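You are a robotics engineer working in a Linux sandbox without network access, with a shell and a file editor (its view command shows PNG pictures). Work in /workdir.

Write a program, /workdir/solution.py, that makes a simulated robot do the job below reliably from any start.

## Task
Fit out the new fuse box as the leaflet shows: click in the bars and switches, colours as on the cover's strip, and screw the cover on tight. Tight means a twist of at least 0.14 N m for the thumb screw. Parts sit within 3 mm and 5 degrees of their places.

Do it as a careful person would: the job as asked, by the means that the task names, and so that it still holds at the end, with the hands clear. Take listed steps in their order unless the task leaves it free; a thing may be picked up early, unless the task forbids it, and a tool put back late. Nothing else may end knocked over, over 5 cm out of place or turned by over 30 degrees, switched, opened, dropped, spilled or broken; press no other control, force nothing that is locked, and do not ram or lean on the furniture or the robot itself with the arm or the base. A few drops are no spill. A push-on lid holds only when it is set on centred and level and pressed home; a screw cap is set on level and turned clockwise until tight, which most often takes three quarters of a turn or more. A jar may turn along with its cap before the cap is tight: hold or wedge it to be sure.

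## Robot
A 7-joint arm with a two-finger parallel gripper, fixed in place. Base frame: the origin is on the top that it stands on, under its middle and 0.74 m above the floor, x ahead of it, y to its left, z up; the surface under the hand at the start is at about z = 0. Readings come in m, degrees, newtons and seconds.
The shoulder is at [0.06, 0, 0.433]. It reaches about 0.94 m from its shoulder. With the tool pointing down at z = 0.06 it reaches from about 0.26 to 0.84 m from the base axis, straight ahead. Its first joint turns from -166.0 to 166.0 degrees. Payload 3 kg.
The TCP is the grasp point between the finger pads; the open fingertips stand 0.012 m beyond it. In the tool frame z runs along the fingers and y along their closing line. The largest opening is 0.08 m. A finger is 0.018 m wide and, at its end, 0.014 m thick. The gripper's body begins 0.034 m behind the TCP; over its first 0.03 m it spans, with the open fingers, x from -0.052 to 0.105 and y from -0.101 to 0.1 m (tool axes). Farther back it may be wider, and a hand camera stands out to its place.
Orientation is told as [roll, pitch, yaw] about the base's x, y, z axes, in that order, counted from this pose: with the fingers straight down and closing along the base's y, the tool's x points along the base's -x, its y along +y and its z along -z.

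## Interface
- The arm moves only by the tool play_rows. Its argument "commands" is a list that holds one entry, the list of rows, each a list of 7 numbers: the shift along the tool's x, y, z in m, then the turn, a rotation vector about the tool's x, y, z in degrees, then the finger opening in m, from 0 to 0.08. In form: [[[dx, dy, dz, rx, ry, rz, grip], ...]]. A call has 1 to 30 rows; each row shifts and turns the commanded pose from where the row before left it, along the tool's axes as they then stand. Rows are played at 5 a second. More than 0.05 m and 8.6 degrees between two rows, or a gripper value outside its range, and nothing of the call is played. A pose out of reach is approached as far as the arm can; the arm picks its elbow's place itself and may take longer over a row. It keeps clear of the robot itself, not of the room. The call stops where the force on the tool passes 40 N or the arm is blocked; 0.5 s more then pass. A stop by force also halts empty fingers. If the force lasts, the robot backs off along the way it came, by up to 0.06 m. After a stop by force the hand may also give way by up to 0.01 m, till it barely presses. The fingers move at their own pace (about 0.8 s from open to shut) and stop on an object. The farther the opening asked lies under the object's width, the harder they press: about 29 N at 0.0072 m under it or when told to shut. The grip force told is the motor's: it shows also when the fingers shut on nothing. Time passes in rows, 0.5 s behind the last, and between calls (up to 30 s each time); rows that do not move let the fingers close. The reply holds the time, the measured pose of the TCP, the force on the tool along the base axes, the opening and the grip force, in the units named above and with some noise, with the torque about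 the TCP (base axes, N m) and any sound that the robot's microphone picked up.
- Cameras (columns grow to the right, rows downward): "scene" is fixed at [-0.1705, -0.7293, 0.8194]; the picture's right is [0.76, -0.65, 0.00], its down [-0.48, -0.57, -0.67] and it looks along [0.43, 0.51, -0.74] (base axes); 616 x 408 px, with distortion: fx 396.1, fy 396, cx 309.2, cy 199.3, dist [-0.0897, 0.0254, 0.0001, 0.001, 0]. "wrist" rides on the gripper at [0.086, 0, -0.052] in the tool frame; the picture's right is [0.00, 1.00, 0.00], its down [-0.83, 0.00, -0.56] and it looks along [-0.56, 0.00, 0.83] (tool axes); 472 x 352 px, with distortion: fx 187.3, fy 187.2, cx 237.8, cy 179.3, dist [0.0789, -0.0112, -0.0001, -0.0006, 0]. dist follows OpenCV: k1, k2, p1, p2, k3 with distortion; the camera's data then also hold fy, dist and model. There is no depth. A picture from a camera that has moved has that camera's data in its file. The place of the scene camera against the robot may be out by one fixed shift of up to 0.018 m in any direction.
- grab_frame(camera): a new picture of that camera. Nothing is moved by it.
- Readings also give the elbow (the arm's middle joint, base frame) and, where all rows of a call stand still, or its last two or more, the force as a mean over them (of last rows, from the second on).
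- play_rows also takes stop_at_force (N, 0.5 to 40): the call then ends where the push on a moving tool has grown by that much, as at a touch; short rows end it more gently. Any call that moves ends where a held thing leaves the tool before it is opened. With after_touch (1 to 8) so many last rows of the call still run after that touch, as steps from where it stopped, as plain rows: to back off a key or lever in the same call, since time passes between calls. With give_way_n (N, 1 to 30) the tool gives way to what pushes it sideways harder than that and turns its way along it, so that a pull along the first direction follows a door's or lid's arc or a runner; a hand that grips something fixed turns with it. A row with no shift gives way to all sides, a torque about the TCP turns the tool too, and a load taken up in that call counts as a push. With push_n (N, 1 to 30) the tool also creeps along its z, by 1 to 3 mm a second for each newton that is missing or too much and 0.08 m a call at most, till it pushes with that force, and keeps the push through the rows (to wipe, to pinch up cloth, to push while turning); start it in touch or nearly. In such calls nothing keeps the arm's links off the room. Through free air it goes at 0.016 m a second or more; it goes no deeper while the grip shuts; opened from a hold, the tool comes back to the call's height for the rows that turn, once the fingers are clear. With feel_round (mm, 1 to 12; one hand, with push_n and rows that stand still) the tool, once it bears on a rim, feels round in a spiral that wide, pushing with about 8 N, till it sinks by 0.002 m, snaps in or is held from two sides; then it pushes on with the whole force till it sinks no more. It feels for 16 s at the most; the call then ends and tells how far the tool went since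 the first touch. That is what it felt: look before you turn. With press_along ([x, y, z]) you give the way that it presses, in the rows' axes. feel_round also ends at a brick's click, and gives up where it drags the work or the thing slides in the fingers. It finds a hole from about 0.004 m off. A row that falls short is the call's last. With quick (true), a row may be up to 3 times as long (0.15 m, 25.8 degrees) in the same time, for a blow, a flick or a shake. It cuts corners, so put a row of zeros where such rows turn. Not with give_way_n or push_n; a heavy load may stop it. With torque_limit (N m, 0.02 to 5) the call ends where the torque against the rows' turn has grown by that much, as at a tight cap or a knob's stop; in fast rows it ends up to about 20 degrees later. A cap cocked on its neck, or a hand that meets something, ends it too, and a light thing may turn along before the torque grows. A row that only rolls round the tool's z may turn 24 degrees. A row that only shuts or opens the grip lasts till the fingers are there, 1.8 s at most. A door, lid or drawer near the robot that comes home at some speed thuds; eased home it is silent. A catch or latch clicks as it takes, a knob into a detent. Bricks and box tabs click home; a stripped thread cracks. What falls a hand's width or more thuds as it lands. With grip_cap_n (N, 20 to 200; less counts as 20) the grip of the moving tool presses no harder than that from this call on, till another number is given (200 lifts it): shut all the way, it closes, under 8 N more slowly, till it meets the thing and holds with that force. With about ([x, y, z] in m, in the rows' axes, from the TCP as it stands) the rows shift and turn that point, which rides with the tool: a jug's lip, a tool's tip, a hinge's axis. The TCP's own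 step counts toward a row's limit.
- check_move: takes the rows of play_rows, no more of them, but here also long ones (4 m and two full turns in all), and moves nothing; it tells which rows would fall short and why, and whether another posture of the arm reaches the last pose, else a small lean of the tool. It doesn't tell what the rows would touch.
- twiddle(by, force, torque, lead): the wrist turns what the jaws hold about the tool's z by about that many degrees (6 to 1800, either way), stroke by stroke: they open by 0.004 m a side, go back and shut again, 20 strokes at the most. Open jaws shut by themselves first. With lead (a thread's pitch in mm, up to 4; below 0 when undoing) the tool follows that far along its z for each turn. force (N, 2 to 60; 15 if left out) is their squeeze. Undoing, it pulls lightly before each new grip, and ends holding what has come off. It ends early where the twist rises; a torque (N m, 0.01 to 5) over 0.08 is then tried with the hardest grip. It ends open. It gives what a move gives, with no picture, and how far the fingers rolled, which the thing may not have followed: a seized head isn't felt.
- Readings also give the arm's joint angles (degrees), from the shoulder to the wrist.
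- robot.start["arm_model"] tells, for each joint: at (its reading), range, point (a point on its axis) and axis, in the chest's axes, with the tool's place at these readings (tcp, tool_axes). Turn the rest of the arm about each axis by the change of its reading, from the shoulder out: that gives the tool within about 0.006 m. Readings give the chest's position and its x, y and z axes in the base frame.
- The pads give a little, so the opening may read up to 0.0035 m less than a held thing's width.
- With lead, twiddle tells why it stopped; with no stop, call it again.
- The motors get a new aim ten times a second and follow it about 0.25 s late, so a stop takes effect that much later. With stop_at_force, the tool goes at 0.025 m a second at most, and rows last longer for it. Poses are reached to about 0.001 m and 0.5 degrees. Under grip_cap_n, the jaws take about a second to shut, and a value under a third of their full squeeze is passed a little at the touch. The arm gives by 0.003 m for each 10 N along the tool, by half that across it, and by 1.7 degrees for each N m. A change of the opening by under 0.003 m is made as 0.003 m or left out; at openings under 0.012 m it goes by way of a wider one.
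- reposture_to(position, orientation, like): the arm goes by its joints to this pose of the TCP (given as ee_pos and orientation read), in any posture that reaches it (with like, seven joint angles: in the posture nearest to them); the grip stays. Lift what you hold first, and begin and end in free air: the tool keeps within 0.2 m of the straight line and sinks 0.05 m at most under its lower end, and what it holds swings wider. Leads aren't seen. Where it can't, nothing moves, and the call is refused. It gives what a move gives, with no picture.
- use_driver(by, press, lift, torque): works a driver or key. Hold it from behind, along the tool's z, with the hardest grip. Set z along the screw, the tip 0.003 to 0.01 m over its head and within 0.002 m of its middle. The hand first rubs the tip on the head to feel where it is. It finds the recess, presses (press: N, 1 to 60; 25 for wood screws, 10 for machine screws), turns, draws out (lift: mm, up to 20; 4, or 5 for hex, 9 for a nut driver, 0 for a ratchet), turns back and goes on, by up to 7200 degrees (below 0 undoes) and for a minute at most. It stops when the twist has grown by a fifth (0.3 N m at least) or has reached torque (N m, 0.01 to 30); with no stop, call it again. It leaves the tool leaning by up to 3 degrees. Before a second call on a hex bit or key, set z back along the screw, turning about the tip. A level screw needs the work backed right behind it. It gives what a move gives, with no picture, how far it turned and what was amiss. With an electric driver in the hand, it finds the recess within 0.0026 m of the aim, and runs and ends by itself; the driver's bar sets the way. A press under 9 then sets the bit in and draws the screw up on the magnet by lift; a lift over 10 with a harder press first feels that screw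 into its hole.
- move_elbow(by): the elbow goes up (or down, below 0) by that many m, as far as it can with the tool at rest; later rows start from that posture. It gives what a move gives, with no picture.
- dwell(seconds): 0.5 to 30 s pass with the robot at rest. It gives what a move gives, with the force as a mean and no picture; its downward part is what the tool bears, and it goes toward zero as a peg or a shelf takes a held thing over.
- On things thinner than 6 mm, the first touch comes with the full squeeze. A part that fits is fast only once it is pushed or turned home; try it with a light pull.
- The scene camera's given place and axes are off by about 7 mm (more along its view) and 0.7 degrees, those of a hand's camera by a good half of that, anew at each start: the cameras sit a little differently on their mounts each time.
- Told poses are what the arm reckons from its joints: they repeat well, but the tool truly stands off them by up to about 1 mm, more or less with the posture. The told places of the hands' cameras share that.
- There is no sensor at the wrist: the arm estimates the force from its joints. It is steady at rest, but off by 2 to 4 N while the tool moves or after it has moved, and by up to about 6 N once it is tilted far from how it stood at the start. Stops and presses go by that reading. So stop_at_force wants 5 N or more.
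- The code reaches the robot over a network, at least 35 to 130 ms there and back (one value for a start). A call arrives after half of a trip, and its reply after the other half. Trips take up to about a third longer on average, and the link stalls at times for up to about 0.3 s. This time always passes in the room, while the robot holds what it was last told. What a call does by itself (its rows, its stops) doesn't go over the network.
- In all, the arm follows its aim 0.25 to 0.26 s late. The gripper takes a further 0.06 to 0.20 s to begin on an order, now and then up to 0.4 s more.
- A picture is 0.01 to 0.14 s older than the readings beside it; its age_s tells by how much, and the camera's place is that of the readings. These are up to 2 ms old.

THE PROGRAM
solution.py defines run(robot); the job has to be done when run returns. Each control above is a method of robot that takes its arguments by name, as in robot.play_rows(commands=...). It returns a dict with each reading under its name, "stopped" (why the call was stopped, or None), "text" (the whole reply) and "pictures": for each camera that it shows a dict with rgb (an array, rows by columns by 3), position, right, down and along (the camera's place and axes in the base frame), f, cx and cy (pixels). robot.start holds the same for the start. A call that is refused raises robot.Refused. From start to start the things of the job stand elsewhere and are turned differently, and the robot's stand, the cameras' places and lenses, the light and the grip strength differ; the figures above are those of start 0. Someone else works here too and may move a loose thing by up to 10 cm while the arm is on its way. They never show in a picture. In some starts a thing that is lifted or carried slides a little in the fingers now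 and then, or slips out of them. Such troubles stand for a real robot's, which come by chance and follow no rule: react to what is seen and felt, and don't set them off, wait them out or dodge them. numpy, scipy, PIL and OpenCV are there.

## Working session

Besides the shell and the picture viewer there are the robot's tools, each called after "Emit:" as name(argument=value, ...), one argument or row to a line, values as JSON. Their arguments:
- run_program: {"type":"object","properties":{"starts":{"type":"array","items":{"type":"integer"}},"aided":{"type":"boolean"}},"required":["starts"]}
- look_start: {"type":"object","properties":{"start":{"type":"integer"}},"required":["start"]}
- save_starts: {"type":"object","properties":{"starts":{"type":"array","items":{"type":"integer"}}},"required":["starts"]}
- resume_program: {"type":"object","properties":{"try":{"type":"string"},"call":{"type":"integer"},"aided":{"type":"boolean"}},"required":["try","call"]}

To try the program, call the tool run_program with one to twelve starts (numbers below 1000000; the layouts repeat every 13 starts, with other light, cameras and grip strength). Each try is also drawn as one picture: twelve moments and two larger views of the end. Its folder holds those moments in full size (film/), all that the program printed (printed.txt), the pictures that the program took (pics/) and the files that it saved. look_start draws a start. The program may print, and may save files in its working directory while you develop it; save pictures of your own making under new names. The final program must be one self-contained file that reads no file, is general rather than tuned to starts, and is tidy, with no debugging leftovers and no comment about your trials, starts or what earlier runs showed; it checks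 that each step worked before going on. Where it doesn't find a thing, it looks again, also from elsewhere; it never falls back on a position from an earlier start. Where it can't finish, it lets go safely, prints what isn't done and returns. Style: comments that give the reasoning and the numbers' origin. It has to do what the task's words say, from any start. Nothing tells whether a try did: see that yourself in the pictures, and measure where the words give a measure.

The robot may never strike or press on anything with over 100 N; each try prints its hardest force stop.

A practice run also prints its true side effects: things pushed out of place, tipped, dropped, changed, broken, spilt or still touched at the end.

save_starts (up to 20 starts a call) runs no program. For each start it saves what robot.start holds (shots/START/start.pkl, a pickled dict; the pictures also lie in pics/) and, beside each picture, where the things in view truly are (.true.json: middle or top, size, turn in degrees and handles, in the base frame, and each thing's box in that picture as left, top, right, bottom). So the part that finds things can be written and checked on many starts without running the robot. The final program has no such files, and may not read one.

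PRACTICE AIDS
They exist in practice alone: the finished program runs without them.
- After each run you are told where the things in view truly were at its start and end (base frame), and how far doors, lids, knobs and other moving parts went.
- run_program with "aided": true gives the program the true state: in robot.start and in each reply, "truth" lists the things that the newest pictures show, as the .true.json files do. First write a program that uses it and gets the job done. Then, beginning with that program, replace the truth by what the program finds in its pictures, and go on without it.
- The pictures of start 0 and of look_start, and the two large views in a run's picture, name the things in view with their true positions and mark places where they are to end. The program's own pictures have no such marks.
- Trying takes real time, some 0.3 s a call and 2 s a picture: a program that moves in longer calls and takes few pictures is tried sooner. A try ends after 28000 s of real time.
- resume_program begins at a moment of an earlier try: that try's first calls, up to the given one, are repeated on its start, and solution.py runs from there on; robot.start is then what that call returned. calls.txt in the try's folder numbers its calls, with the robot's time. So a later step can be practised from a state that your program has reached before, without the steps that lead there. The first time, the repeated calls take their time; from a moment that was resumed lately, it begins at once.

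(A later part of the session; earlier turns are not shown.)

View /workdir/v/sc0.png

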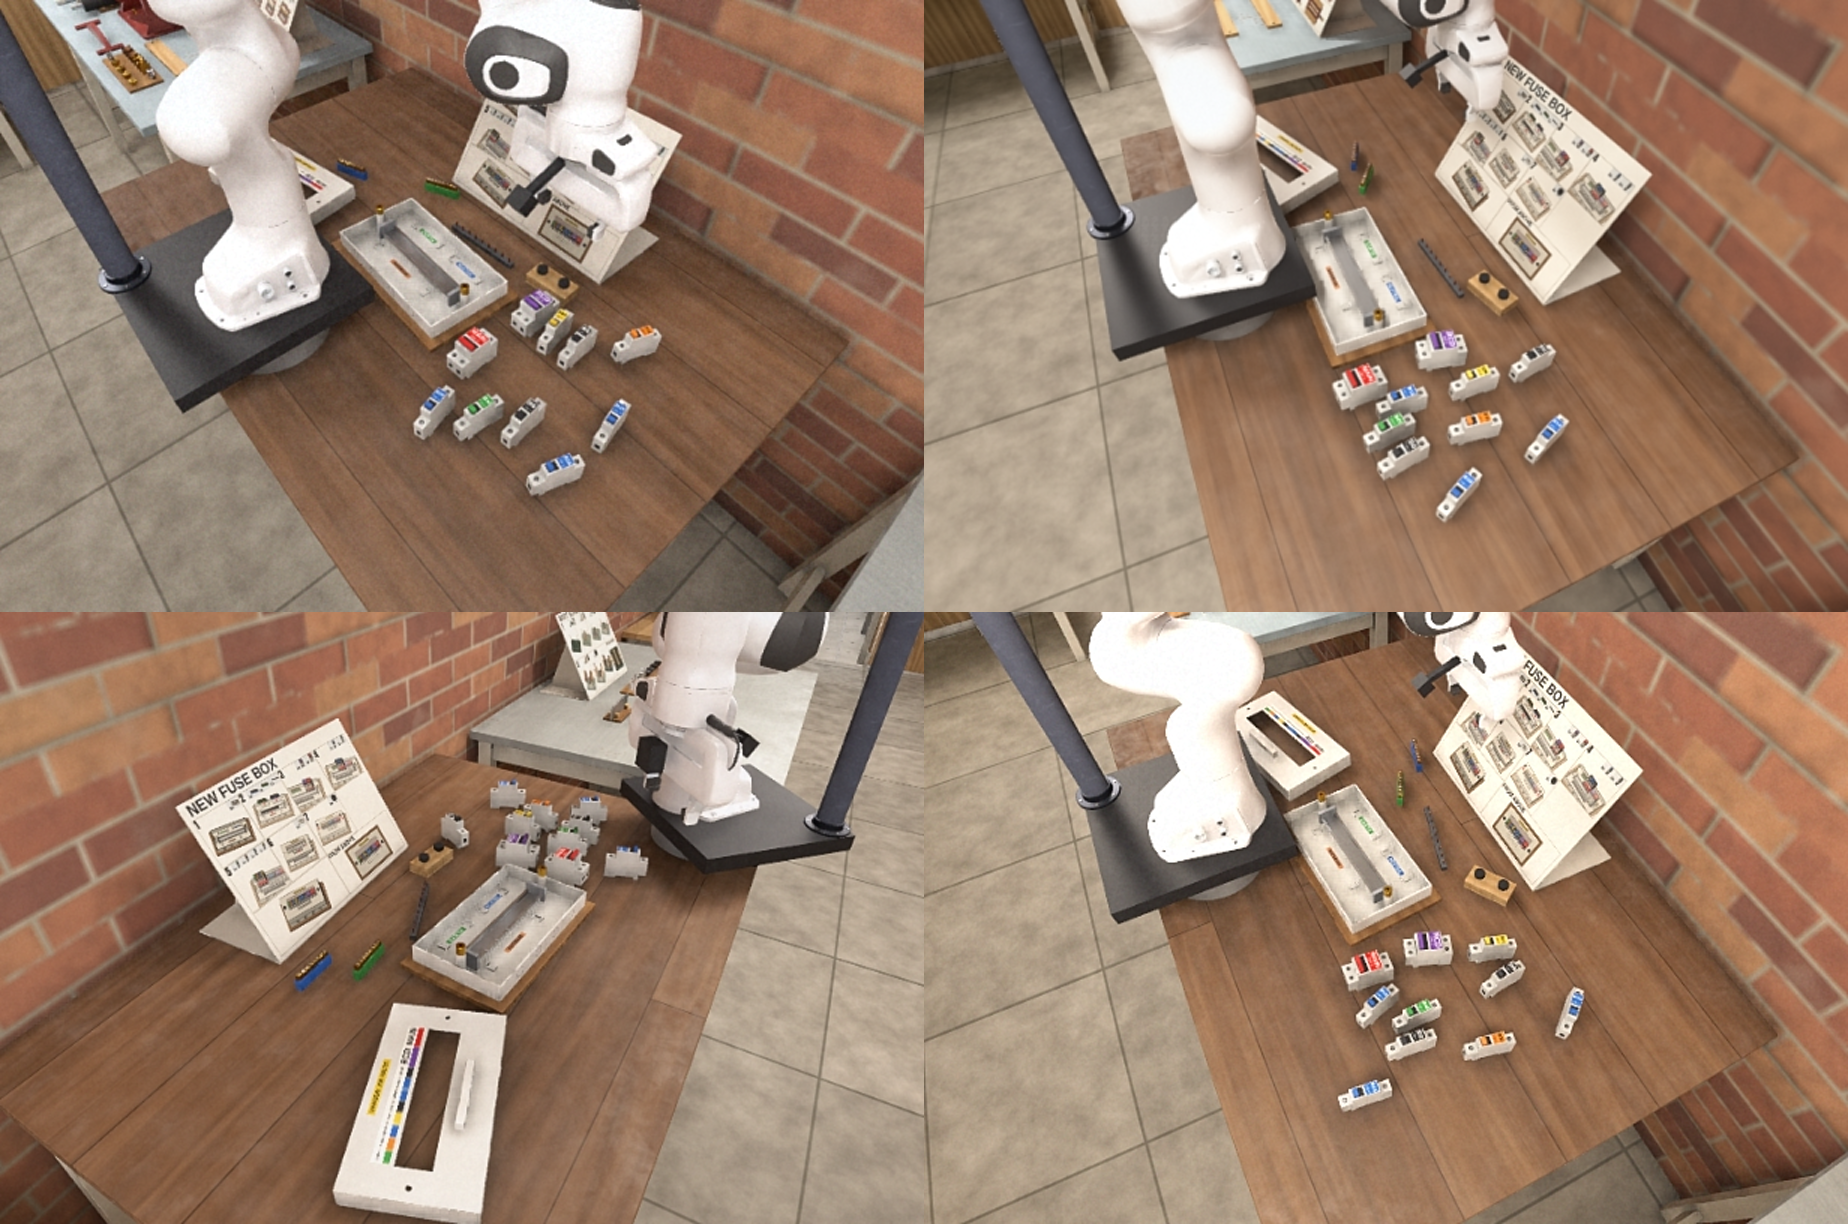

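View /workdir/v/sc1.png

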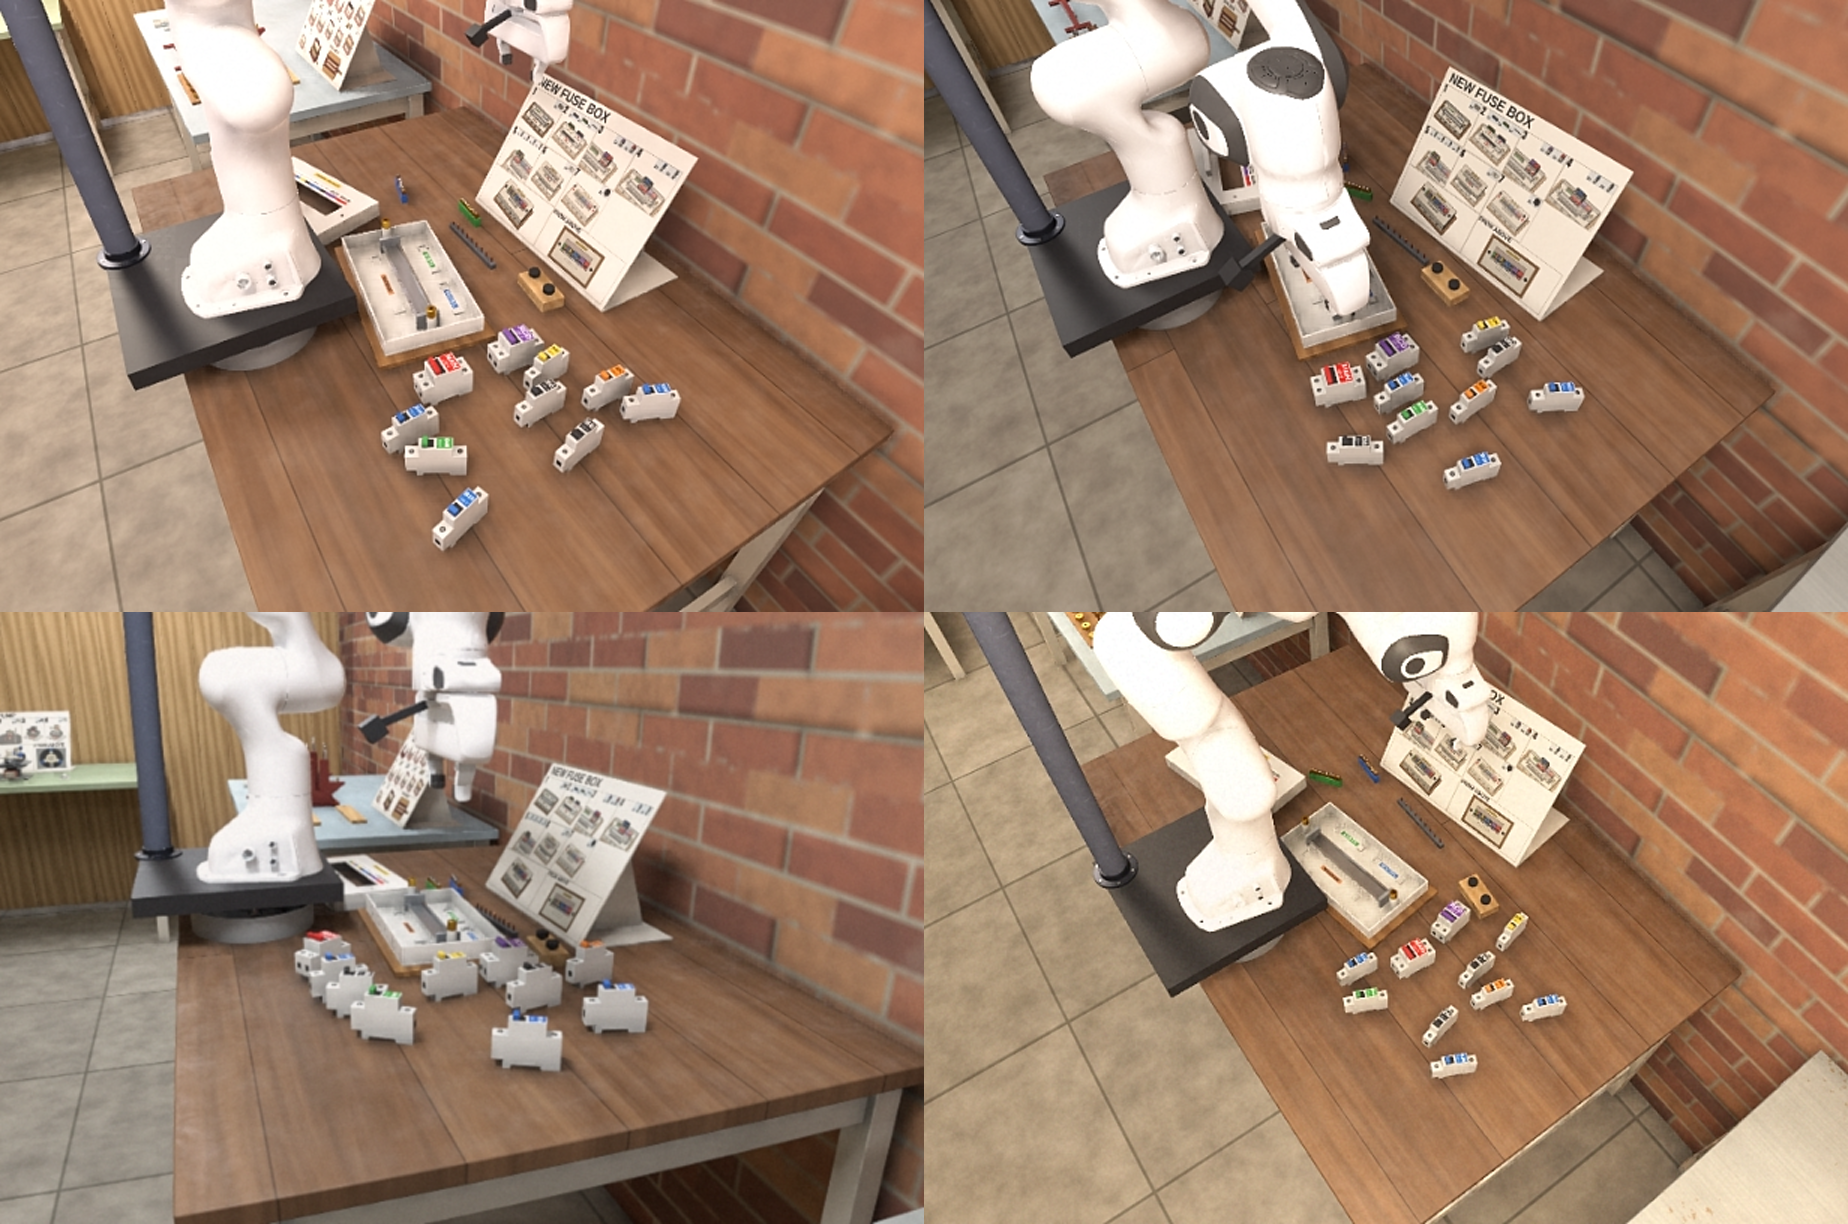

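View /workdir/v/sc2.png

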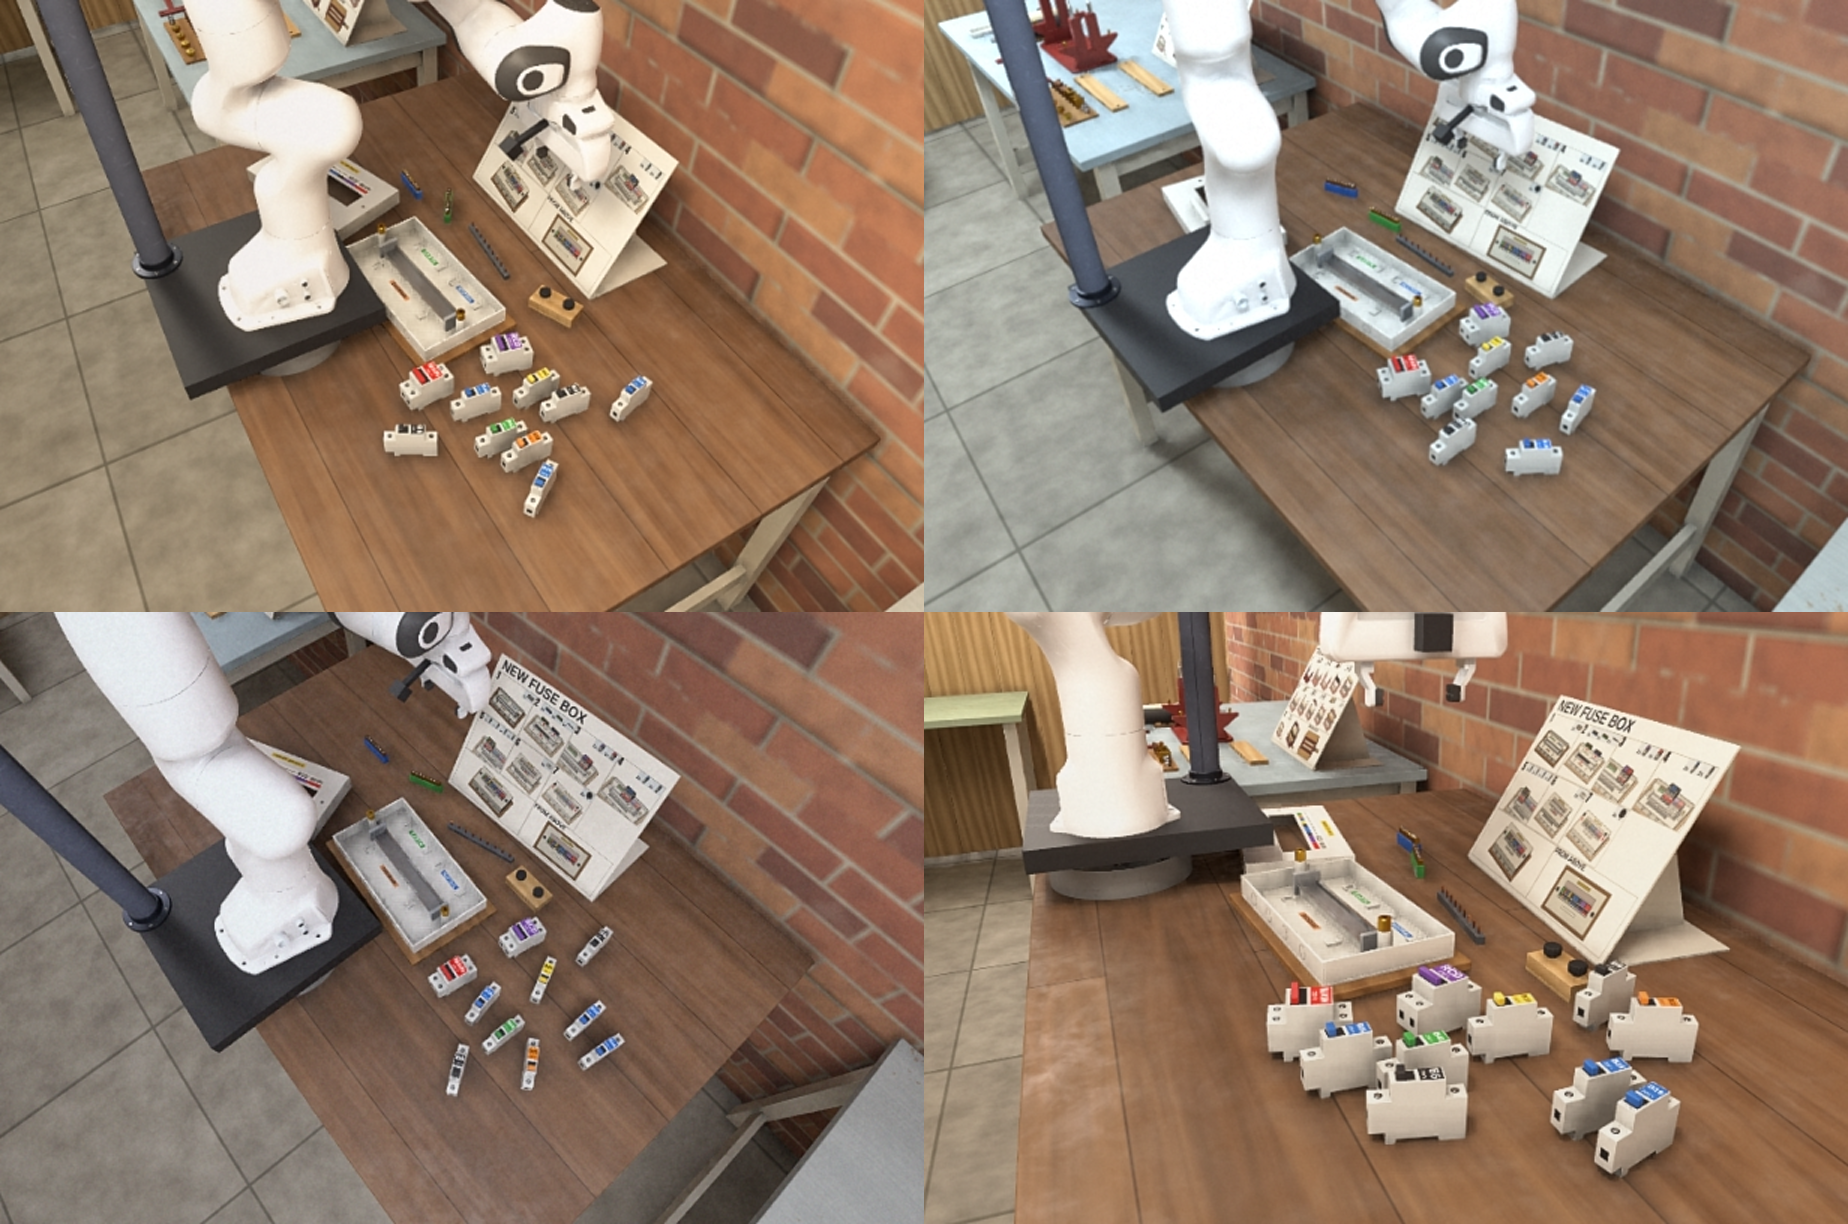

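```bash
cd /workdir; python3 -c "
import json,pickle,numpy as np
for i in range(13):
    d=pickle.load(open(f'shots/{i}/start.pkl','rb'))
    t=json.load(open(f'shots/{i}/pics/000_scene.true.json'))['things']
    print('==',i,d['ee_pos'],d['orientation'],d['joint angles'],d['chest position'],np.round(d['chest axes'][0],2))
    w=d['pictures']['wrist'];s=d['pictures']['scene']
    print('  wrist f',w['f'],w['cx'],w['cy'],w['dist'][:2],w['position'],w['along'],'scene',s['position'],s['f'])
    print('  ',' | '.join(f\"{x['name'].replace(' circuit breaker','')} {x['centre'][0]:.3f},{x['centre'][1]:.3f},{x['centre'][2]:.3f} {x['yaw']:.0f}\" for x in t))
"
```

```text
== 0 [0.3256, -0.3604, 0.3117] [-0.1, 0.0, 0.0] [-52.0, -6.4, -1.6, 145.8, -0.3, 40.5, -53.3] [0.0001, 0.0001, 0.4329] [ 1. -0.  0.]
  wrist f 187.3 237.8 179.3 [ 0.0789 -0.0112] [ 0.2396 -0.3599  0.3637] [ 0.5628 -0.0017 -0.8266] scene [-0.1705 -0.7293  0.8194] 396.1
   back box 0.283,-0.075,0.038 -92 | front cover 0.204,0.331,0.025 -80 | busbar 0.417,-0.097,0.012 -86 | earth bar 0.465,0.087,0.015 -67 | neutral bar 0.354,0.273,0.015 -72 | mains isolator 0.219,-0.296,0.035 -86 | trip unit 0.358,-0.303,0.035 -90 | black 0.359,-0.400,0.035 -85 | blue 0.103,-0.344,0.035 -75 | blue 0.289,-0.533,0.035 -78 | black 0.193,-0.444,0.035 -85 | yellow 0.355,-0.353,0.035 -79 | blue 0.168,-0.534,0.035 -107 | orange 0.438,-0.461,0.035 -108 | green 0.148,-0.394,0.035 -93 | thumb screw 0.442,-0.237,0.023 -85
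== 1 [0.4785, 0.018, 0.2892] [0.0, 0.1, -0.1] [1.0, -8.0, 1.5, 151.8, 0.4, 36.3, 2.2] [0.0, -0.0001, 0.4329] [ 1. -0.  0.]
  wrist f 187.3 237.8 179.3 [ 0.0789 -0.0112] [0.3914 0.0183 0.3416] [ 5.602e-01 -5.000e-04 -8.284e-01] scene [ 0.0193 -0.75    0.8608] 382.9
   back box 0.232,-0.077,0.038 -91 | front cover 0.180,0.330,0.025 -69 | busbar 0.404,-0.108,0.012 -86 | earth bar 0.369,0.190,0.015 -126 | neutral bar 0.375,0.279,0.015 -116 | mains isolator 0.157,-0.307,0.035 -89 | trip unit 0.309,-0.297,0.035 -102 | black 0.441,-0.380,0.035 -83 | blue 0.207,-0.362,0.035 -91 | blue 0.388,-0.507,0.035 -69 | black 0.172,-0.446,0.035 -82 | yellow 0.331,-0.375,0.035 -91 | blue 0.222,-0.530,0.035 -66 | orange 0.293,-0.447,0.035 -98 | green 0.168,-0.400,0.035 -85 | thumb screw 0.457,-0.184,0.023 -75
== 2 [0.3732, 0.3789, 0.3368] [0.0, -0.1, 0.0] [49.1, -2.2, 1.3, 136.4, 0.0, 45.8, 50.4] [-0.0, -0.0001, 0.4328] [1. 0. 0.]
  wrist f 187.3 237.8 179.3 [ 0.0789 -0.0112] [0.2866 0.3783 0.3888] [ 0.5626  0.001  -0.8267] scene [0.8219 1.0094 0.7114] 412.1
   back box 0.536,0.214,0.038 -140 | front cover 0.738,0.525,0.025 -114 | busbar 0.663,0.105,0.012 -111 | earth bar 0.776,0.225,0.015 -130 | neutral bar 0.868,0.227,0.015 -134 | mains isolator 0.362,0.077,0.035 -137 | trip unit 0.435,-0.002,0.035 -123 | black 0.537,-0.122,0.035 -162 | blue 0.238,0.093,0.035 -118 | blue 0.374,-0.249,0.035 -110 | black 0.277,-0.049,0.035 -132 | yellow 0.390,-0.099,0.035 -144 | blue 0.222,-0.124,0.035 -105 | orange 0.335,-0.135,0.035 -139 | green 0.323,-0.007,0.035 -122 | thumb screw 0.625,-0.032,0.023 -140
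== 3 [0.4927, -0.12, 0.2891] [0.0, 0.0, -0.1] [50.8, -8.2, -67.4, 146.1, -12.4, 37.7, -6.5] [-0.0, 0.0, 0.4331] [ 1. -0.  0.]
  wrist f 187.3 237.8 179.3 [ 0.0789 -0.0112] [ 0.4061 -0.1199  0.3412] [ 5.629e-01 -8.000e-04 -8.265e-01] scene [ 0.0214 -0.7794  0.9281] 376.9
   back box 0.253,-0.144,0.038 -86 | front cover 0.236,0.234,0.025 -75 | busbar 0.427,-0.162,0.012 -106 | earth bar 0.421,-0.012,0.015 -118 | neutral bar 0.499,0.062,0.015 -108 | mains isolator 0.172,-0.387,0.035 -96 | trip unit 0.284,-0.395,0.035 -110 | black 0.373,-0.502,0.035 -83 | blue 0.160,-0.452,0.035 -72 | blue 0.443,-0.604,0.035 -51 | black 0.179,-0.536,0.035 -96 | yellow 0.387,-0.445,0.035 -107 | blue 0.079,-0.578,0.035 -96 | orange 0.291,-0.594,0.035 -102 | green 0.210,-0.497,0.035 -90 | thumb screw 0.450,-0.295,0.023 -57
== 4 [0.5494, 0.0355, 0.3366] [0.0, 0.0, -0.1] [2.6, -2.3, 1.5, 136.5, 0.1, 45.8, 4.1] [-0.0, -0.0, 0.4329] [ 1. -0.  0.]
  wrist f 187.3 237.8 179.3 [ 0.0789 -0.0112] [0.4633 0.0356 0.3889] [ 5.620e-01  7.000e-04 -8.271e-01] scene [-0.0754 -0.8377  0.73  ] 407.5
   back box 0.267,-0.059,0.038 -99 | front cover 0.198,0.318,0.025 -72 | busbar 0.438,0.006,0.012 -90 | earth bar 0.487,0.100,0.015 -93 | neutral bar 0.403,0.257,0.015 -105 | mains isolator 0.211,-0.293,0.035 -93 | trip unit 0.340,-0.296,0.035 -93 | black 0.312,-0.403,0.035 -85 | blue 0.128,-0.351,0.035 -85 | blue 0.451,-0.485,0.035 -111 | black 0.316,-0.489,0.035 -78 | yellow 0.359,-0.353,0.035 -80 | blue 0.122,-0.503,0.035 -73 | orange 0.416,-0.431,0.035 -90 | green 0.137,-0.410,0.035 -119 | thumb screw 0.477,-0.153,0.023 -96
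== 5 [0.1358, -0.3897, 0.2946] [-0.1, 0.0, 0.0] [-78.7, -12.5, -0.2, 155.6, -0.1, 36.7, -78.9] [0.0, 0.0, 0.433] [ 1. -0.  0.]
  wrist f 187.3 237.8 179.3 [ 0.0789 -0.0112] [ 0.049  -0.3896  0.3466] [ 0.5628 -0.0026 -0.8266] scene [-0.0571 -0.8375  0.8441] 392.0
   back box 0.258,-0.158,0.038 -103 | front cover 0.242,0.252,0.025 -108 | busbar 0.431,-0.155,0.012 -84 | earth bar 0.433,0.020,0.015 -59 | neutral bar 0.479,0.135,0.015 -119 | mains isolator 0.149,-0.389,0.035 -108 | trip unit 0.253,-0.392,0.035 -90 | black 0.399,-0.491,0.035 -87 | blue 0.222,-0.455,0.035 -93 | blue 0.422,-0.602,0.035 -120 | black 0.112,-0.501,0.035 -122 | yellow 0.408,-0.445,0.035 -101 | blue 0.236,-0.622,0.035 -105 | orange 0.310,-0.532,0.035 -86 | green 0.210,-0.508,0.035 -91 | thumb screw 0.433,-0.275,0.023 -90
== 6 [0.2101, -0.5059, 0.3203] [0.0, 0.0, 0.0] [-73.0, 5.0, -0.5, 130.0, 0.1, 45.0, -73.5] [-0.0002, -0.0001, 0.4329] [ 1. -0.  0.]
  wrist f 187.3 237.8 179.3 [ 0.0789 -0.0112] [ 0.1242 -0.5057  0.3722] [ 5.635e-01 -3.000e-04 -8.261e-01] scene [-0.0901 -1.4055  0.4635] 513.4
   back box 0.288,-0.173,0.038 -92 | front cover 0.220,0.187,0.025 -83 | busbar 0.425,-0.134,0.012 -84 | earth bar 0.378,0.095,0.015 -90 | neutral bar 0.426,0.094,0.015 -98 | mains isolator 0.084,-0.285,0.035 -57 | trip unit 0.346,-0.393,0.035 -91 | black 0.343,-0.492,0.035 -80 | blue 0.090,-0.380,0.035 -84 | blue 0.416,-0.588,0.035 -105 | black 0.103,-0.445,0.035 -113 | yellow 0.243,-0.419,0.035 -81 | blue 0.266,-0.642,0.035 -114 | orange 0.461,-0.435,0.035 -73 | green 0.121,-0.521,0.035 -122 | thumb screw 0.450,-0.287,0.023 -97
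== 7 [0.4474, -0.0708, 0.3373] [0.0, 0.0, -0.1] [-8.3, -18.7, -2.2, 153.9, -0.9, 44.8, -9.6] [0.0002, 0.0002, 0.433] [ 1. -0.  0.]
  wrist f 187.3 237.8 179.3 [ 0.0789 -0.0112] [ 0.361  -0.0705  0.3897] [ 0.5632 -0.0009 -0.8263] scene [-0.1995 -0.8144  1.2599] 483.6
   back box 0.248,-0.047,0.038 -80 | front cover 0.188,0.345,0.025 -76 | busbar 0.456,-0.023,0.012 -90 | earth bar 0.352,0.208,0.015 -56 | neutral bar 0.452,0.174,0.015 -95 | mains isolator 0.230,-0.301,0.035 -93 | trip unit 0.342,-0.277,0.035 -77 | black 0.316,-0.392,0.035 -83 | blue 0.128,-0.258,0.035 -91 | blue 0.368,-0.528,0.035 -111 | black 0.187,-0.445,0.035 -76 | yellow 0.429,-0.366,0.035 -76 | blue 0.159,-0.520,0.035 -115 | orange 0.307,-0.450,0.035 -100 | green 0.103,-0.324,0.035 -114 | thumb screw 0.439,-0.228,0.023 -97
== 8 [0.4637, -0.1426, 0.2883] [0.0, 0.0, 0.0] [41.4, -13.3, -62.8, 149.6, -19.3, 38.2, -5.4] [0.0001, 0.0, 0.4329] [1. 0. 0.]
  wrist f 187.3 237.8 179.3 [ 0.0789 -0.0112] [ 0.3773 -0.1421  0.3407] [ 5.632e-01  4.000e-04 -8.264e-01] scene [-0.1651 -0.9458  1.0709] 513.4
   back box 0.251,-0.047,0.038 -84 | front cover 0.206,0.328,0.025 -72 | busbar 0.420,-0.011,0.012 -94 | earth bar 0.412,0.140,0.015 -121 | neutral bar 0.376,0.240,0.015 -91 | mains isolator 0.156,-0.259,0.035 -87 | trip unit 0.304,-0.267,0.035 -103 | black 0.334,-0.400,0.035 -95 | blue 0.209,-0.328,0.035 -97 | blue 0.435,-0.444,0.035 -76 | black 0.085,-0.342,0.035 -119 | yellow 0.309,-0.352,0.035 -87 | blue 0.217,-0.508,0.035 -57 | orange 0.232,-0.445,0.035 -91 | green 0.210,-0.405,0.035 -96 | thumb screw 0.441,-0.179,0.023 -66
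== 9 [0.4664, -0.1306, 0.2707] [0.0, 0.0, 0.0] [-16.8, -4.1, -1.0, 150.9, -0.1, 33.2, -17.7] [0.0001, 0.0, 0.4331] [1. 0. 0.]
  wrist f 187.3 237.8 179.3 [ 0.0789 -0.0112] [ 0.3805 -0.1305  0.3228] [ 5.617e-01  8.000e-04 -8.273e-01] scene [-0.4354 -0.9496  0.9635] 513.4
   back box 0.260,-0.056,0.038 -85 | front cover 0.183,0.343,0.025 -100 | busbar 0.426,-0.038,0.012 -89 | earth bar 0.440,0.101,0.015 -81 | neutral bar 0.446,0.262,0.015 -67 | mains isolator 0.156,-0.284,0.035 -115 | trip unit 0.350,-0.281,0.035 -104 | black 0.387,-0.398,0.035 -108 | blue 0.179,-0.359,0.035 -96 | blue 0.321,-0.516,0.035 -77 | black 0.127,-0.432,0.035 -89 | yellow 0.297,-0.346,0.035 -90 | blue 0.194,-0.534,0.035 -128 | orange 0.290,-0.450,0.035 -92 | green 0.210,-0.397,0.035 -90 | thumb screw 0.440,-0.183,0.023 -95
== 10 [0.4772, 0.0877, 0.2672] [0.0, 0.0, -0.1] [9.3, -3.7, 2.7, 151.1, 0.3, 32.5, 11.7] [-0.0003, 0.0001, 0.4331] [ 1. -0.  0.]
  wrist f 187.3 237.8 179.3 [ 0.0789 -0.0112] [0.3912 0.0874 0.3194] [ 0.5635 -0.0023 -0.8261] scene [-0.0171 -0.5384  0.9961] 369.1
   back box 0.271,-0.038,0.038 -95 | front cover 0.181,0.336,0.025 -66 | busbar 0.437,-0.069,0.012 -74 | earth bar 0.449,0.126,0.015 -68 | neutral bar 0.421,0.277,0.015 -91 | mains isolator 0.198,-0.266,0.035 -98 | trip unit 0.347,-0.292,0.035 -100 | black 0.438,-0.393,0.035 -85 | blue 0.205,-0.341,0.035 -79 | blue 0.303,-0.538,0.035 -99 | black 0.095,-0.401,0.035 -55 | yellow 0.318,-0.378,0.035 -65 | blue 0.321,-0.481,0.035 -91 | orange 0.196,-0.473,0.035 -51 | green 0.195,-0.405,0.035 -92 | thumb screw 0.437,-0.192,0.023 -91
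== 11 [0.448, 0.3064, 0.3222] [0.0, 0.0, 0.0] [37.3, -0.2, 1.0, 136.5, 0.0, 43.8, 38.3] [-0.0001, 0.0001, 0.4328] [ 1. -0.  0.]
  wrist f 187.3 237.8 179.3 [ 0.0789 -0.0112] [0.3613 0.3063 0.374 ] [ 5.626e-01  3.000e-04 -8.267e-01] scene [ 1.2267 -0.0299  0.4458] 513.4
   back box 0.338,0.251,0.038 5 | front cover -0.020,0.281,0.025 -8 | busbar 0.356,0.420,0.012 -7 | earth bar 0.151,0.447,0.015 -17 | neutral bar 0.053,0.475,0.015 -1 | mains isolator 0.589,0.138,0.035 -16 | trip unit 0.597,0.274,0.035 12 | black 0.648,0.443,0.035 18 | blue 0.660,0.151,0.035 -3 | blue 0.838,0.336,0.035 14 | black 0.745,0.183,0.035 -15 | yellow 0.668,0.316,0.035 -7 | blue 0.793,0.330,0.035 0 | orange 0.723,0.444,0.035 -25 | green 0.699,0.209,0.035 0 | thumb screw 0.535,0.451,0.023 1
== 12 [0.1424, 0.3976, 0.2756] [0.0, 0.0, 0.0] [75.3, -8.1, 3.1, 154.6, 0.8, 33.5, 77.7] [-0.0, 0.0, 0.4329] [ 1. -0.  0.]
  wrist f 187.3 237.8 179.3 [ 0.0789 -0.0112] [0.0558 0.3981 0.3276] [ 5.622e-01 -2.000e-04 -8.270e-01] scene [ 0.9209 -0.38    0.6757] 513.4
   back box 0.345,0.247,0.038 4 | front cover -0.030,0.273,0.025 -6 | busbar 0.336,0.425,0.012 -15 | earth bar 0.199,0.415,0.015 19 | neutral bar 0.033,0.426,0.015 10 | mains isolator 0.589,0.214,0.035 -16 | trip unit 0.587,0.318,0.035 -10 | black 0.684,0.340,0.035 1 | blue 0.590,0.086,0.035 -18 | blue 0.819,0.390,0.035 -19 | black 0.690,0.109,0.035 7 | yellow 0.645,0.339,0.035 -3 | blue 0.797,0.195,0.035 31 | orange 0.724,0.318,0.035 -8 | green 0.704,0.219,0.035 -13 | thumb screw 0.481,0.437,0.023 -23
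```

Emit:
look_start(
  start=2,
)

```text
clock: 0.0
ee_pos: [0.3732, 0.3789, 0.3368]
orientation: [0.0, -0.1, 0.0]
ft_force: [0.0, 0.0, 0.0]
ft_torque: [0.0, 0.0, 0.0]
width: 0.0799
grasp_force: 0.0
joint angles: [49.1, -2.2, 1.3, 136.4, 0.0, 45.8, 50.4]
elbow: [0.1052, 0.0541, 0.752]
chest position: [-0.0, -0.0001, 0.4328]
chest axes: [[1.0, 0.0, 0.0], [0.0, 1.0, 0.0], [0.0, 0.0, 1.0]]
pictures: runs/002_start2/pics/000_scene.png, runs/002_start2/pics/000_wrist.png
```

View /workdir/runs/002_start2/pics/000_scene.png

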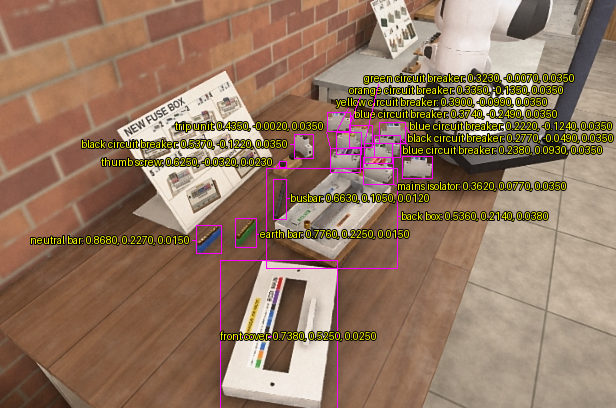

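```bash
cd /workdir; python3 -c "
import cv2,numpy as np
ims=[cv2.imread(f'shots/{i}/pics/000_wrist.png') for i in range(12)]
cv2.imwrite('v/wr.png',np.vstack([np.hstack(ims[k*4:k*4+4]) for k in range(3)]))
"
```

```text
(no output)
```

View /workdir/v/wr.png

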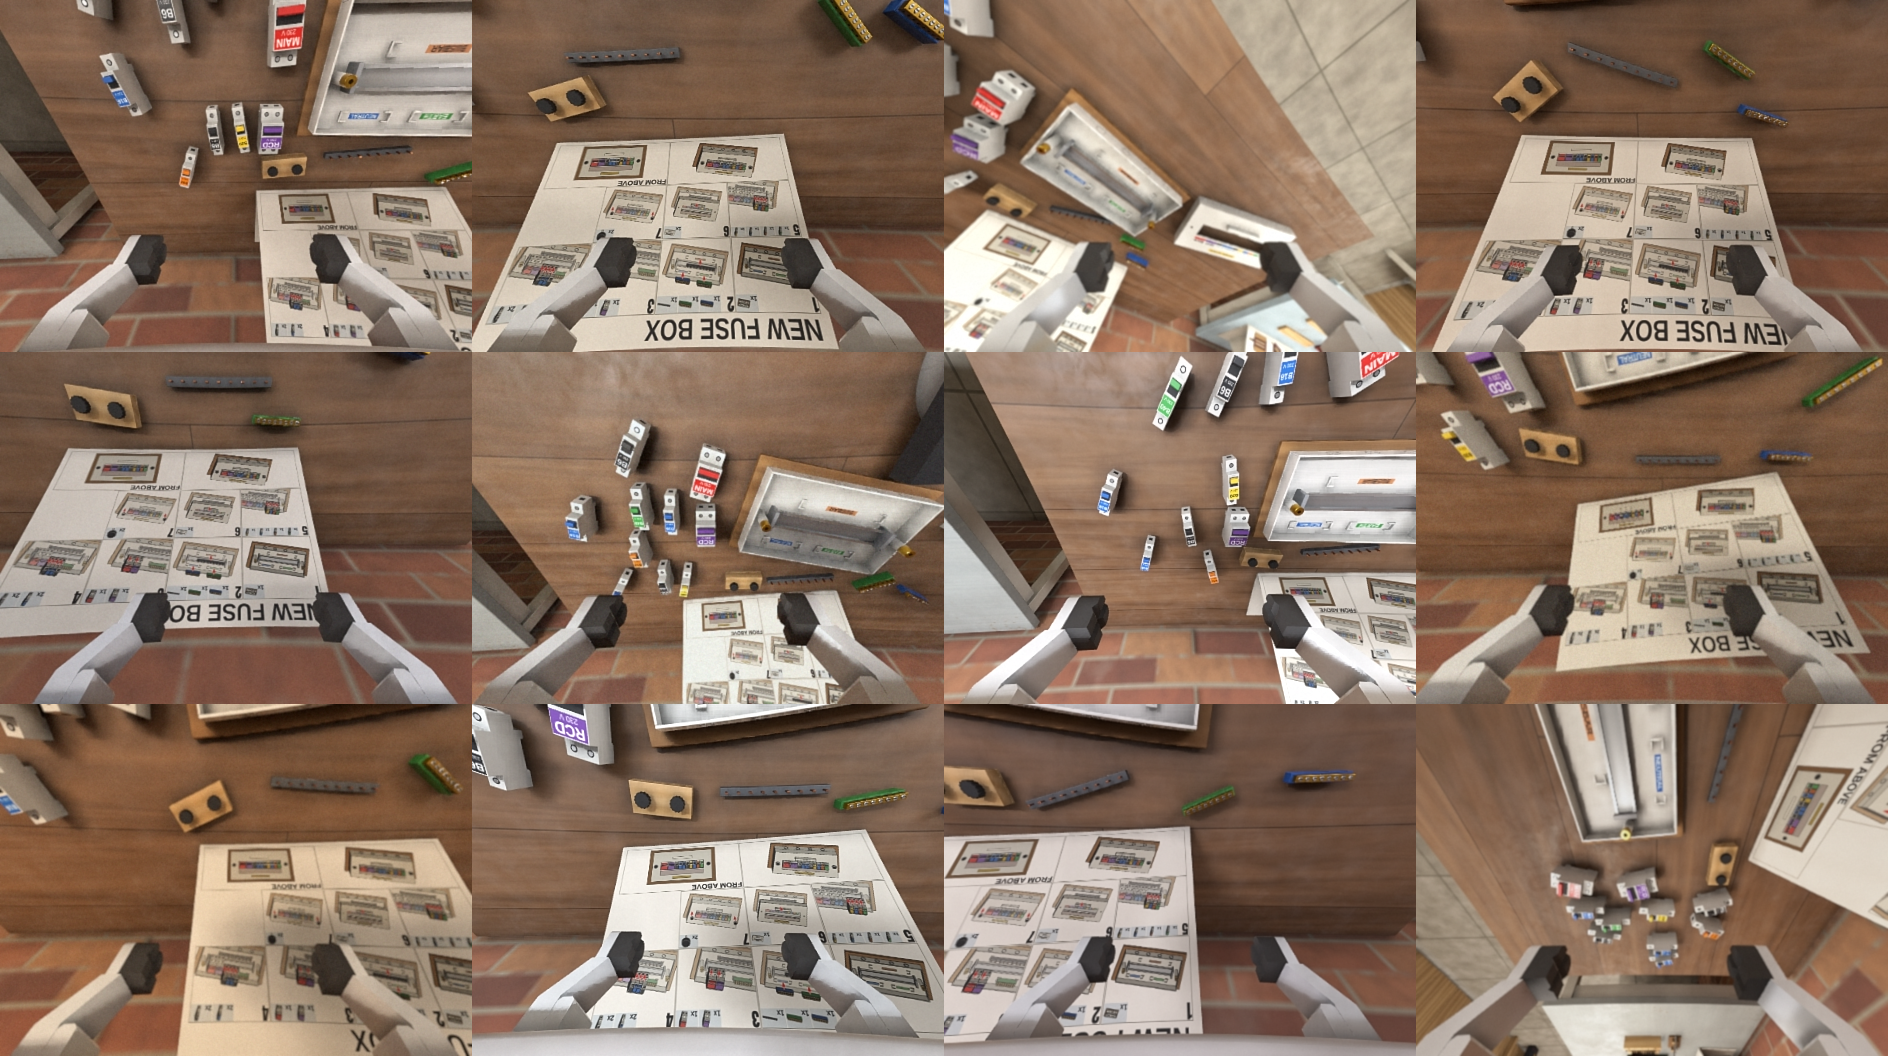

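```bash
mkdir -p /workdir/dev; cd /workdir; cat > dev/base.py <<'EOF'
import math, pickle
import numpy as np, cv2
from scipy.spatial.transform import Rotation as Rot
DOWN = np.diag([-1.0, 1.0, -1.0])
CAM_P = np.array([0.086, 0, -0.052])
def rpy(r,p,y): return Rot.from_euler('xyz',[r,p,y],degrees=True).as_matrix()@DOWN
class Arm:
    def __init__(s, robot):
        s.r=robot; s.last=robot.start; s.grip=s.last['width']; s.n=0
    @property
    def p(s): return np.array(s.last['ee_pos'],float)
    @property
    def R(s): return rpy(*s.last['orientation'])
    def rows(s,p0,R0,p1,R1,grip,step=0.045,turn=8.0):
        rv=Rot.from_matrix(R0.T@R1).as_rotvec(degrees=True)
        n=max(1,math.ceil(np.linalg.norm(p1-p0)/step),math.ceil(np.linalg.norm(rv)/turn))
        out=[];R=R0
        for i in range(n):
            out.append([*map(float,R.T@(p1-p0)/n),*map(float,rv/n),float(grip)])
            R=R@Rot.from_rotvec(rv/n,degrees=True).as_matrix()
        return out
    def play(s,rows,**k):
        for i in range(0,len(rows),30):
            s.last=s.r.play_rows(commands=[rows[i:i+30]],**k)
            if s.last['stopped']: break
        return s.last
    def go(s,p,R=None,grip=None,step=0.045,turn=8.0,**k):
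        R=s.R if R is None else R
        if grip is not None: s.grip=grip
        p=np.array(p,float)
        s.play(s.rows(s.p,s.R,p,R,s.grip,step,turn),**k)
        print('go',np.round(p,4),'->',s.last['ee_pos'],s.last['orientation'],'F',s.last['ft_force'],'w',s.last['width'],'stop',s.last['stopped'],'t',s.last['clock'])
        return s.last
    def cam(s,c,R,**k):
        return s.go(np.array(c)-R@CAM_P,R,**k)
    def shot(s,name,cam='wrist'):
        r=s.r.grab_frame(camera=cam)
        pic=dict(r['pictures'][cam]); 
        pickle.dump(dict(pic=pic,ee=s.last['ee_pos'],ori=s.last['orientation'],truth=r.get('truth'),width=s.last['width']),open(name+'.pkl','wb'))
        return pic
EOF
cat > dev/e1.py <<'EOF'
def run(robot):
    a=Arm(robot)
    print(robot.start.keys()); print(robot.start.get('truth'))
    r=a.go([0.42,-0.05,0.30],rpy(0,0,0))
    print(r.keys(), r['text'], r['pictures'].keys())
    R=rpy(0,-20,0)
    a.cam([0.36,-0.05,0.36],R); a.shot('leaf0')
    print(robot.grab_frame(camera='wrist').keys())
    k=1
    for z,x in ((0.33,0.45),(0.25,0.41)):
        for y in (-0.17,-0.07,0.03):
            a.cam([x,y,z],rpy(0,-35,0),stop_at_force=15); a.shot(f'leaf{k}'); k+=1
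    a.go([0.42,-0.05,0.30],rpy(0,0,0))
    R=rpy(0,20,0)
    a.cam([0.24,-0.077,0.32],R); a.shot('box0')
    a.cam([0.24,-0.077,0.22],R); a.shot('box1')
    a.cam([0.24,0.33,0.25],R); a.shot('cover0')
EOF
cat dev/base.py dev/e1.py > solution.py
```

```text
(no output)
```

Emit:
run_program(
  starts=[1],
  aided=true,
)

```text
start 1: the program ran to its end; ended at 47 s after 23 calls; force stops 0; side effects: none; picture: runs/003_start1/film.png
truly, at the start (base frame, m): back box middle [0.232, -0.077, 0.038], turned -91.0 degrees; front cover middle [0.18, 0.33, 0.025], turned -69.0 degrees; busbar middle [0.404, -0.108, 0.012], turned -86.0 degrees; earth bar middle [0.369, 0.19, 0.015], turned -126.0 degrees; neutral bar middle [0.375, 0.279, 0.015], turned -116.0 degrees; mains isolator middle [0.157, -0.307, 0.035], turned -89.0 degrees; trip unit middle [0.309, -0.297, 0.035], turned -102.0 degrees; black circuit breaker middle [0.441, -0.38, 0.035], turned -83.0 degrees; blue circuit breaker middle [0.207, -0.362, 0.035], turned -91.0 degrees; blue circuit breaker middle [0.388, -0.507, 0.035], turned -69.0 degrees; black circuit breaker middle [0.172, -0.446, 0.035], turned -82.0 degrees; yellow circuit breaker middle [0.331, -0.375, 0.035], turned -91.0 degrees; blue circuit breaker middle [0.222, -0.53, 0.035], turned -66.0 degrees; orange circuit breaker middle [0.293, -0.447, 0.035], turned -98.0 degrees; green circuit breaker middle [0.168, -0.4, 0.035], turned -85.0 degrees; thumb screw middle [0.457, -0.184, 0.023], turned -75.0 degrees
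truly, at the end (base frame, m): back box middle [0.232, -0.077, 0.038], turned -91.0 degrees; front cover middle [0.18, 0.33, 0.025], turned -69.0 degrees; busbar middle [0.404, -0.108, 0.012], turned -86.0 degrees; earth bar middle [0.369, 0.19, 0.015], turned -126.0 degrees; neutral bar middle [0.375, 0.279, 0.015], turned -116.0 degrees; mains isolator middle [0.157, -0.307, 0.035], turned -89.0 degrees; trip unit middle [0.309, -0.297, 0.035], turned -102.0 degrees; black circuit breaker middle [0.441, -0.38, 0.035], turned -83.0 degrees; blue circuit breaker middle [0.207, -0.362, 0.035], turned -91.0 degrees; blue circuit breaker middle [0.388, -0.507, 0.035], turned -69.0 degrees; black circuit breaker middle [0.172, -0.446, 0.035], turned -82.0 degrees; yellow circuit breaker middle [0.331, -0.375, 0.035], turned -91.0 degrees; blue circuit breaker middle [0.222, -0.53, 0.035], turned -66.0 degrees; orange circuit breaker middle [0.293, -0.447, 0.035], turned -98.0 degrees; green circuit breaker middle [0.168, -0.4, 0.035], turned -85.0 degrees; thumb screw middle [0.457, -0.184, 0.023], turned -75.0 degrees
0, 'tilt': 0, 'foot_top_z': [0.0, 0.07]}, {'name': 'green circuit breaker', 'centre': [0.168, -0.4, 0.035], 'size': [0.018, 0.082, 0.07], 'yaw': -85.0, 'tilt': 0, 'foot_top_z': [0.0, 0.07]}, {'name': 'thumb screw', 'centre': [0.457, -0.184, 0.023], 'size': [0.022, 0.022, 0.029], 'yaw': -75.0, 'tilt': 0, 'foot_top_z': [0.008, 0.037]}]
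go [ 0.42 -0.05  0.3 ] -> [0.4196, -0.0499, 0.3001] [0.2, 0.0, 0.0] F [2.7, 1.8, -2.7] w 0.0799 stop None t 1.2
dict_keys(['stopped', 'text', 'clock', 'ee_pos', 'orientation', 'ft_force', 'ft_torque', 'width', 'grasp_force', 'joint angles', 'elbow', "joints allow a turn about the tool's z of", 'chest position', 'chest axes', 'truth', 'pictures']) clock: 1.2
ee_pos: [0.4196, -0.0499, 0.3001]
orientation: [0.2, 0.0, 0.0]
ft_force: [2.7, 1.8, -2.7]
ft_torque: [-0.03, 0.46, -0.01]
width: 0.0799
grasp_force: 0.0
joint angles: [-3.9, -19.4, -4.4, 161.3, -2.1, 38.1, -6.4]
elbow: [0.0319, -0.0038, 0.7579]
joints allow a turn about the tool's z of: [170.0, -240.0]
chest position: [0.0, -0.0001, 0.4329]
chest axes: [[1.0, 0.0, 0.0], [0.0, 1.0, 0.0], [0.0, 0.0, 1.0]] dict_keys([])
go [ 0.4586 -0.05    0.3405] -> [0.4586, -0.0496, 0.3409] [-0.4, -20.0, 0.1] F [-0.2, 0.2, -2.3] w 0.0799 stop None t 2.4
dict_keys(['stopped', 'text', 'taken', 'truth', 'pictures'])
go [ 0.5503 -0.17    0.3367] -> [0.5512, -0.1701, 0.337] [0.1, -35.3, 0.2] F [0.5, -0.9, -3.2] w 0.0799 stop None t 9.3
go [ 0.5503 -0.07    0.3367] -> [0.55, -0.0702, 0.3356] [0.2, -34.7, -0.1] F [2.4, -1.6, -2.1] w 0.0799 stop None t 14.1
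go [0.5503 0.03   0.3367] -> [0.5502, 0.0301, 0.3374] [0.1, -35.2, -0.1] F [0.9, -1.1, -1.8] w 0.0799 stop None t 18.9
go [ 0.5103 -0.17    0.2567] -> [0.5096, -0.1698, 0.2569] [-0.2, -34.7, 0.1] F [2.1, -0.7, -2.0] w 0.0799 stop None t 28.7
go [ 0.5103 -0.07    0.2567] -> [0.5106, -0.0702, 0.2566] [-0.2, -34.8, 0.1] F [1.4, -1.3, -2.5] w 0.0799 stop None t 33.4
go [0.5103 0.03   0.2567] -> [0.5102, 0.03, 0.2572] [0.1, -35.2, -0.1] F [1.7, -1.4, -3.0] w 0.0799 stop None t 38.2
go [ 0.42 -0.05  0.3 ] -> [0.4898, 0.0116, 0.2676] [0.0, -27.1, -0.1] F [0.7, -0.5, -1.1] w 0.0799 stop None t 40.2
go [ 0.303  -0.077   0.2417] -> [0.4798, 0.0079, 0.2646] [-1.0, -24.8, -0.1] F [2.0, -1.5, -2.2] w 0.0799 stop None t 41.7
go [ 0.303  -0.077   0.1417] -> [0.3026, -0.0784, 0.1415] [-0.5, 19.8, -0.1] F [1.8, 5.2, -0.2] w 0.0799 stop None t 44.2
go [0.303  0.33   0.1717] -> [0.3038, 0.3302, 0.1728] [0.0, 20.3, 0.0] F [0.0, 1.0, -1.0] w 0.0799 stop None t 47.1
```

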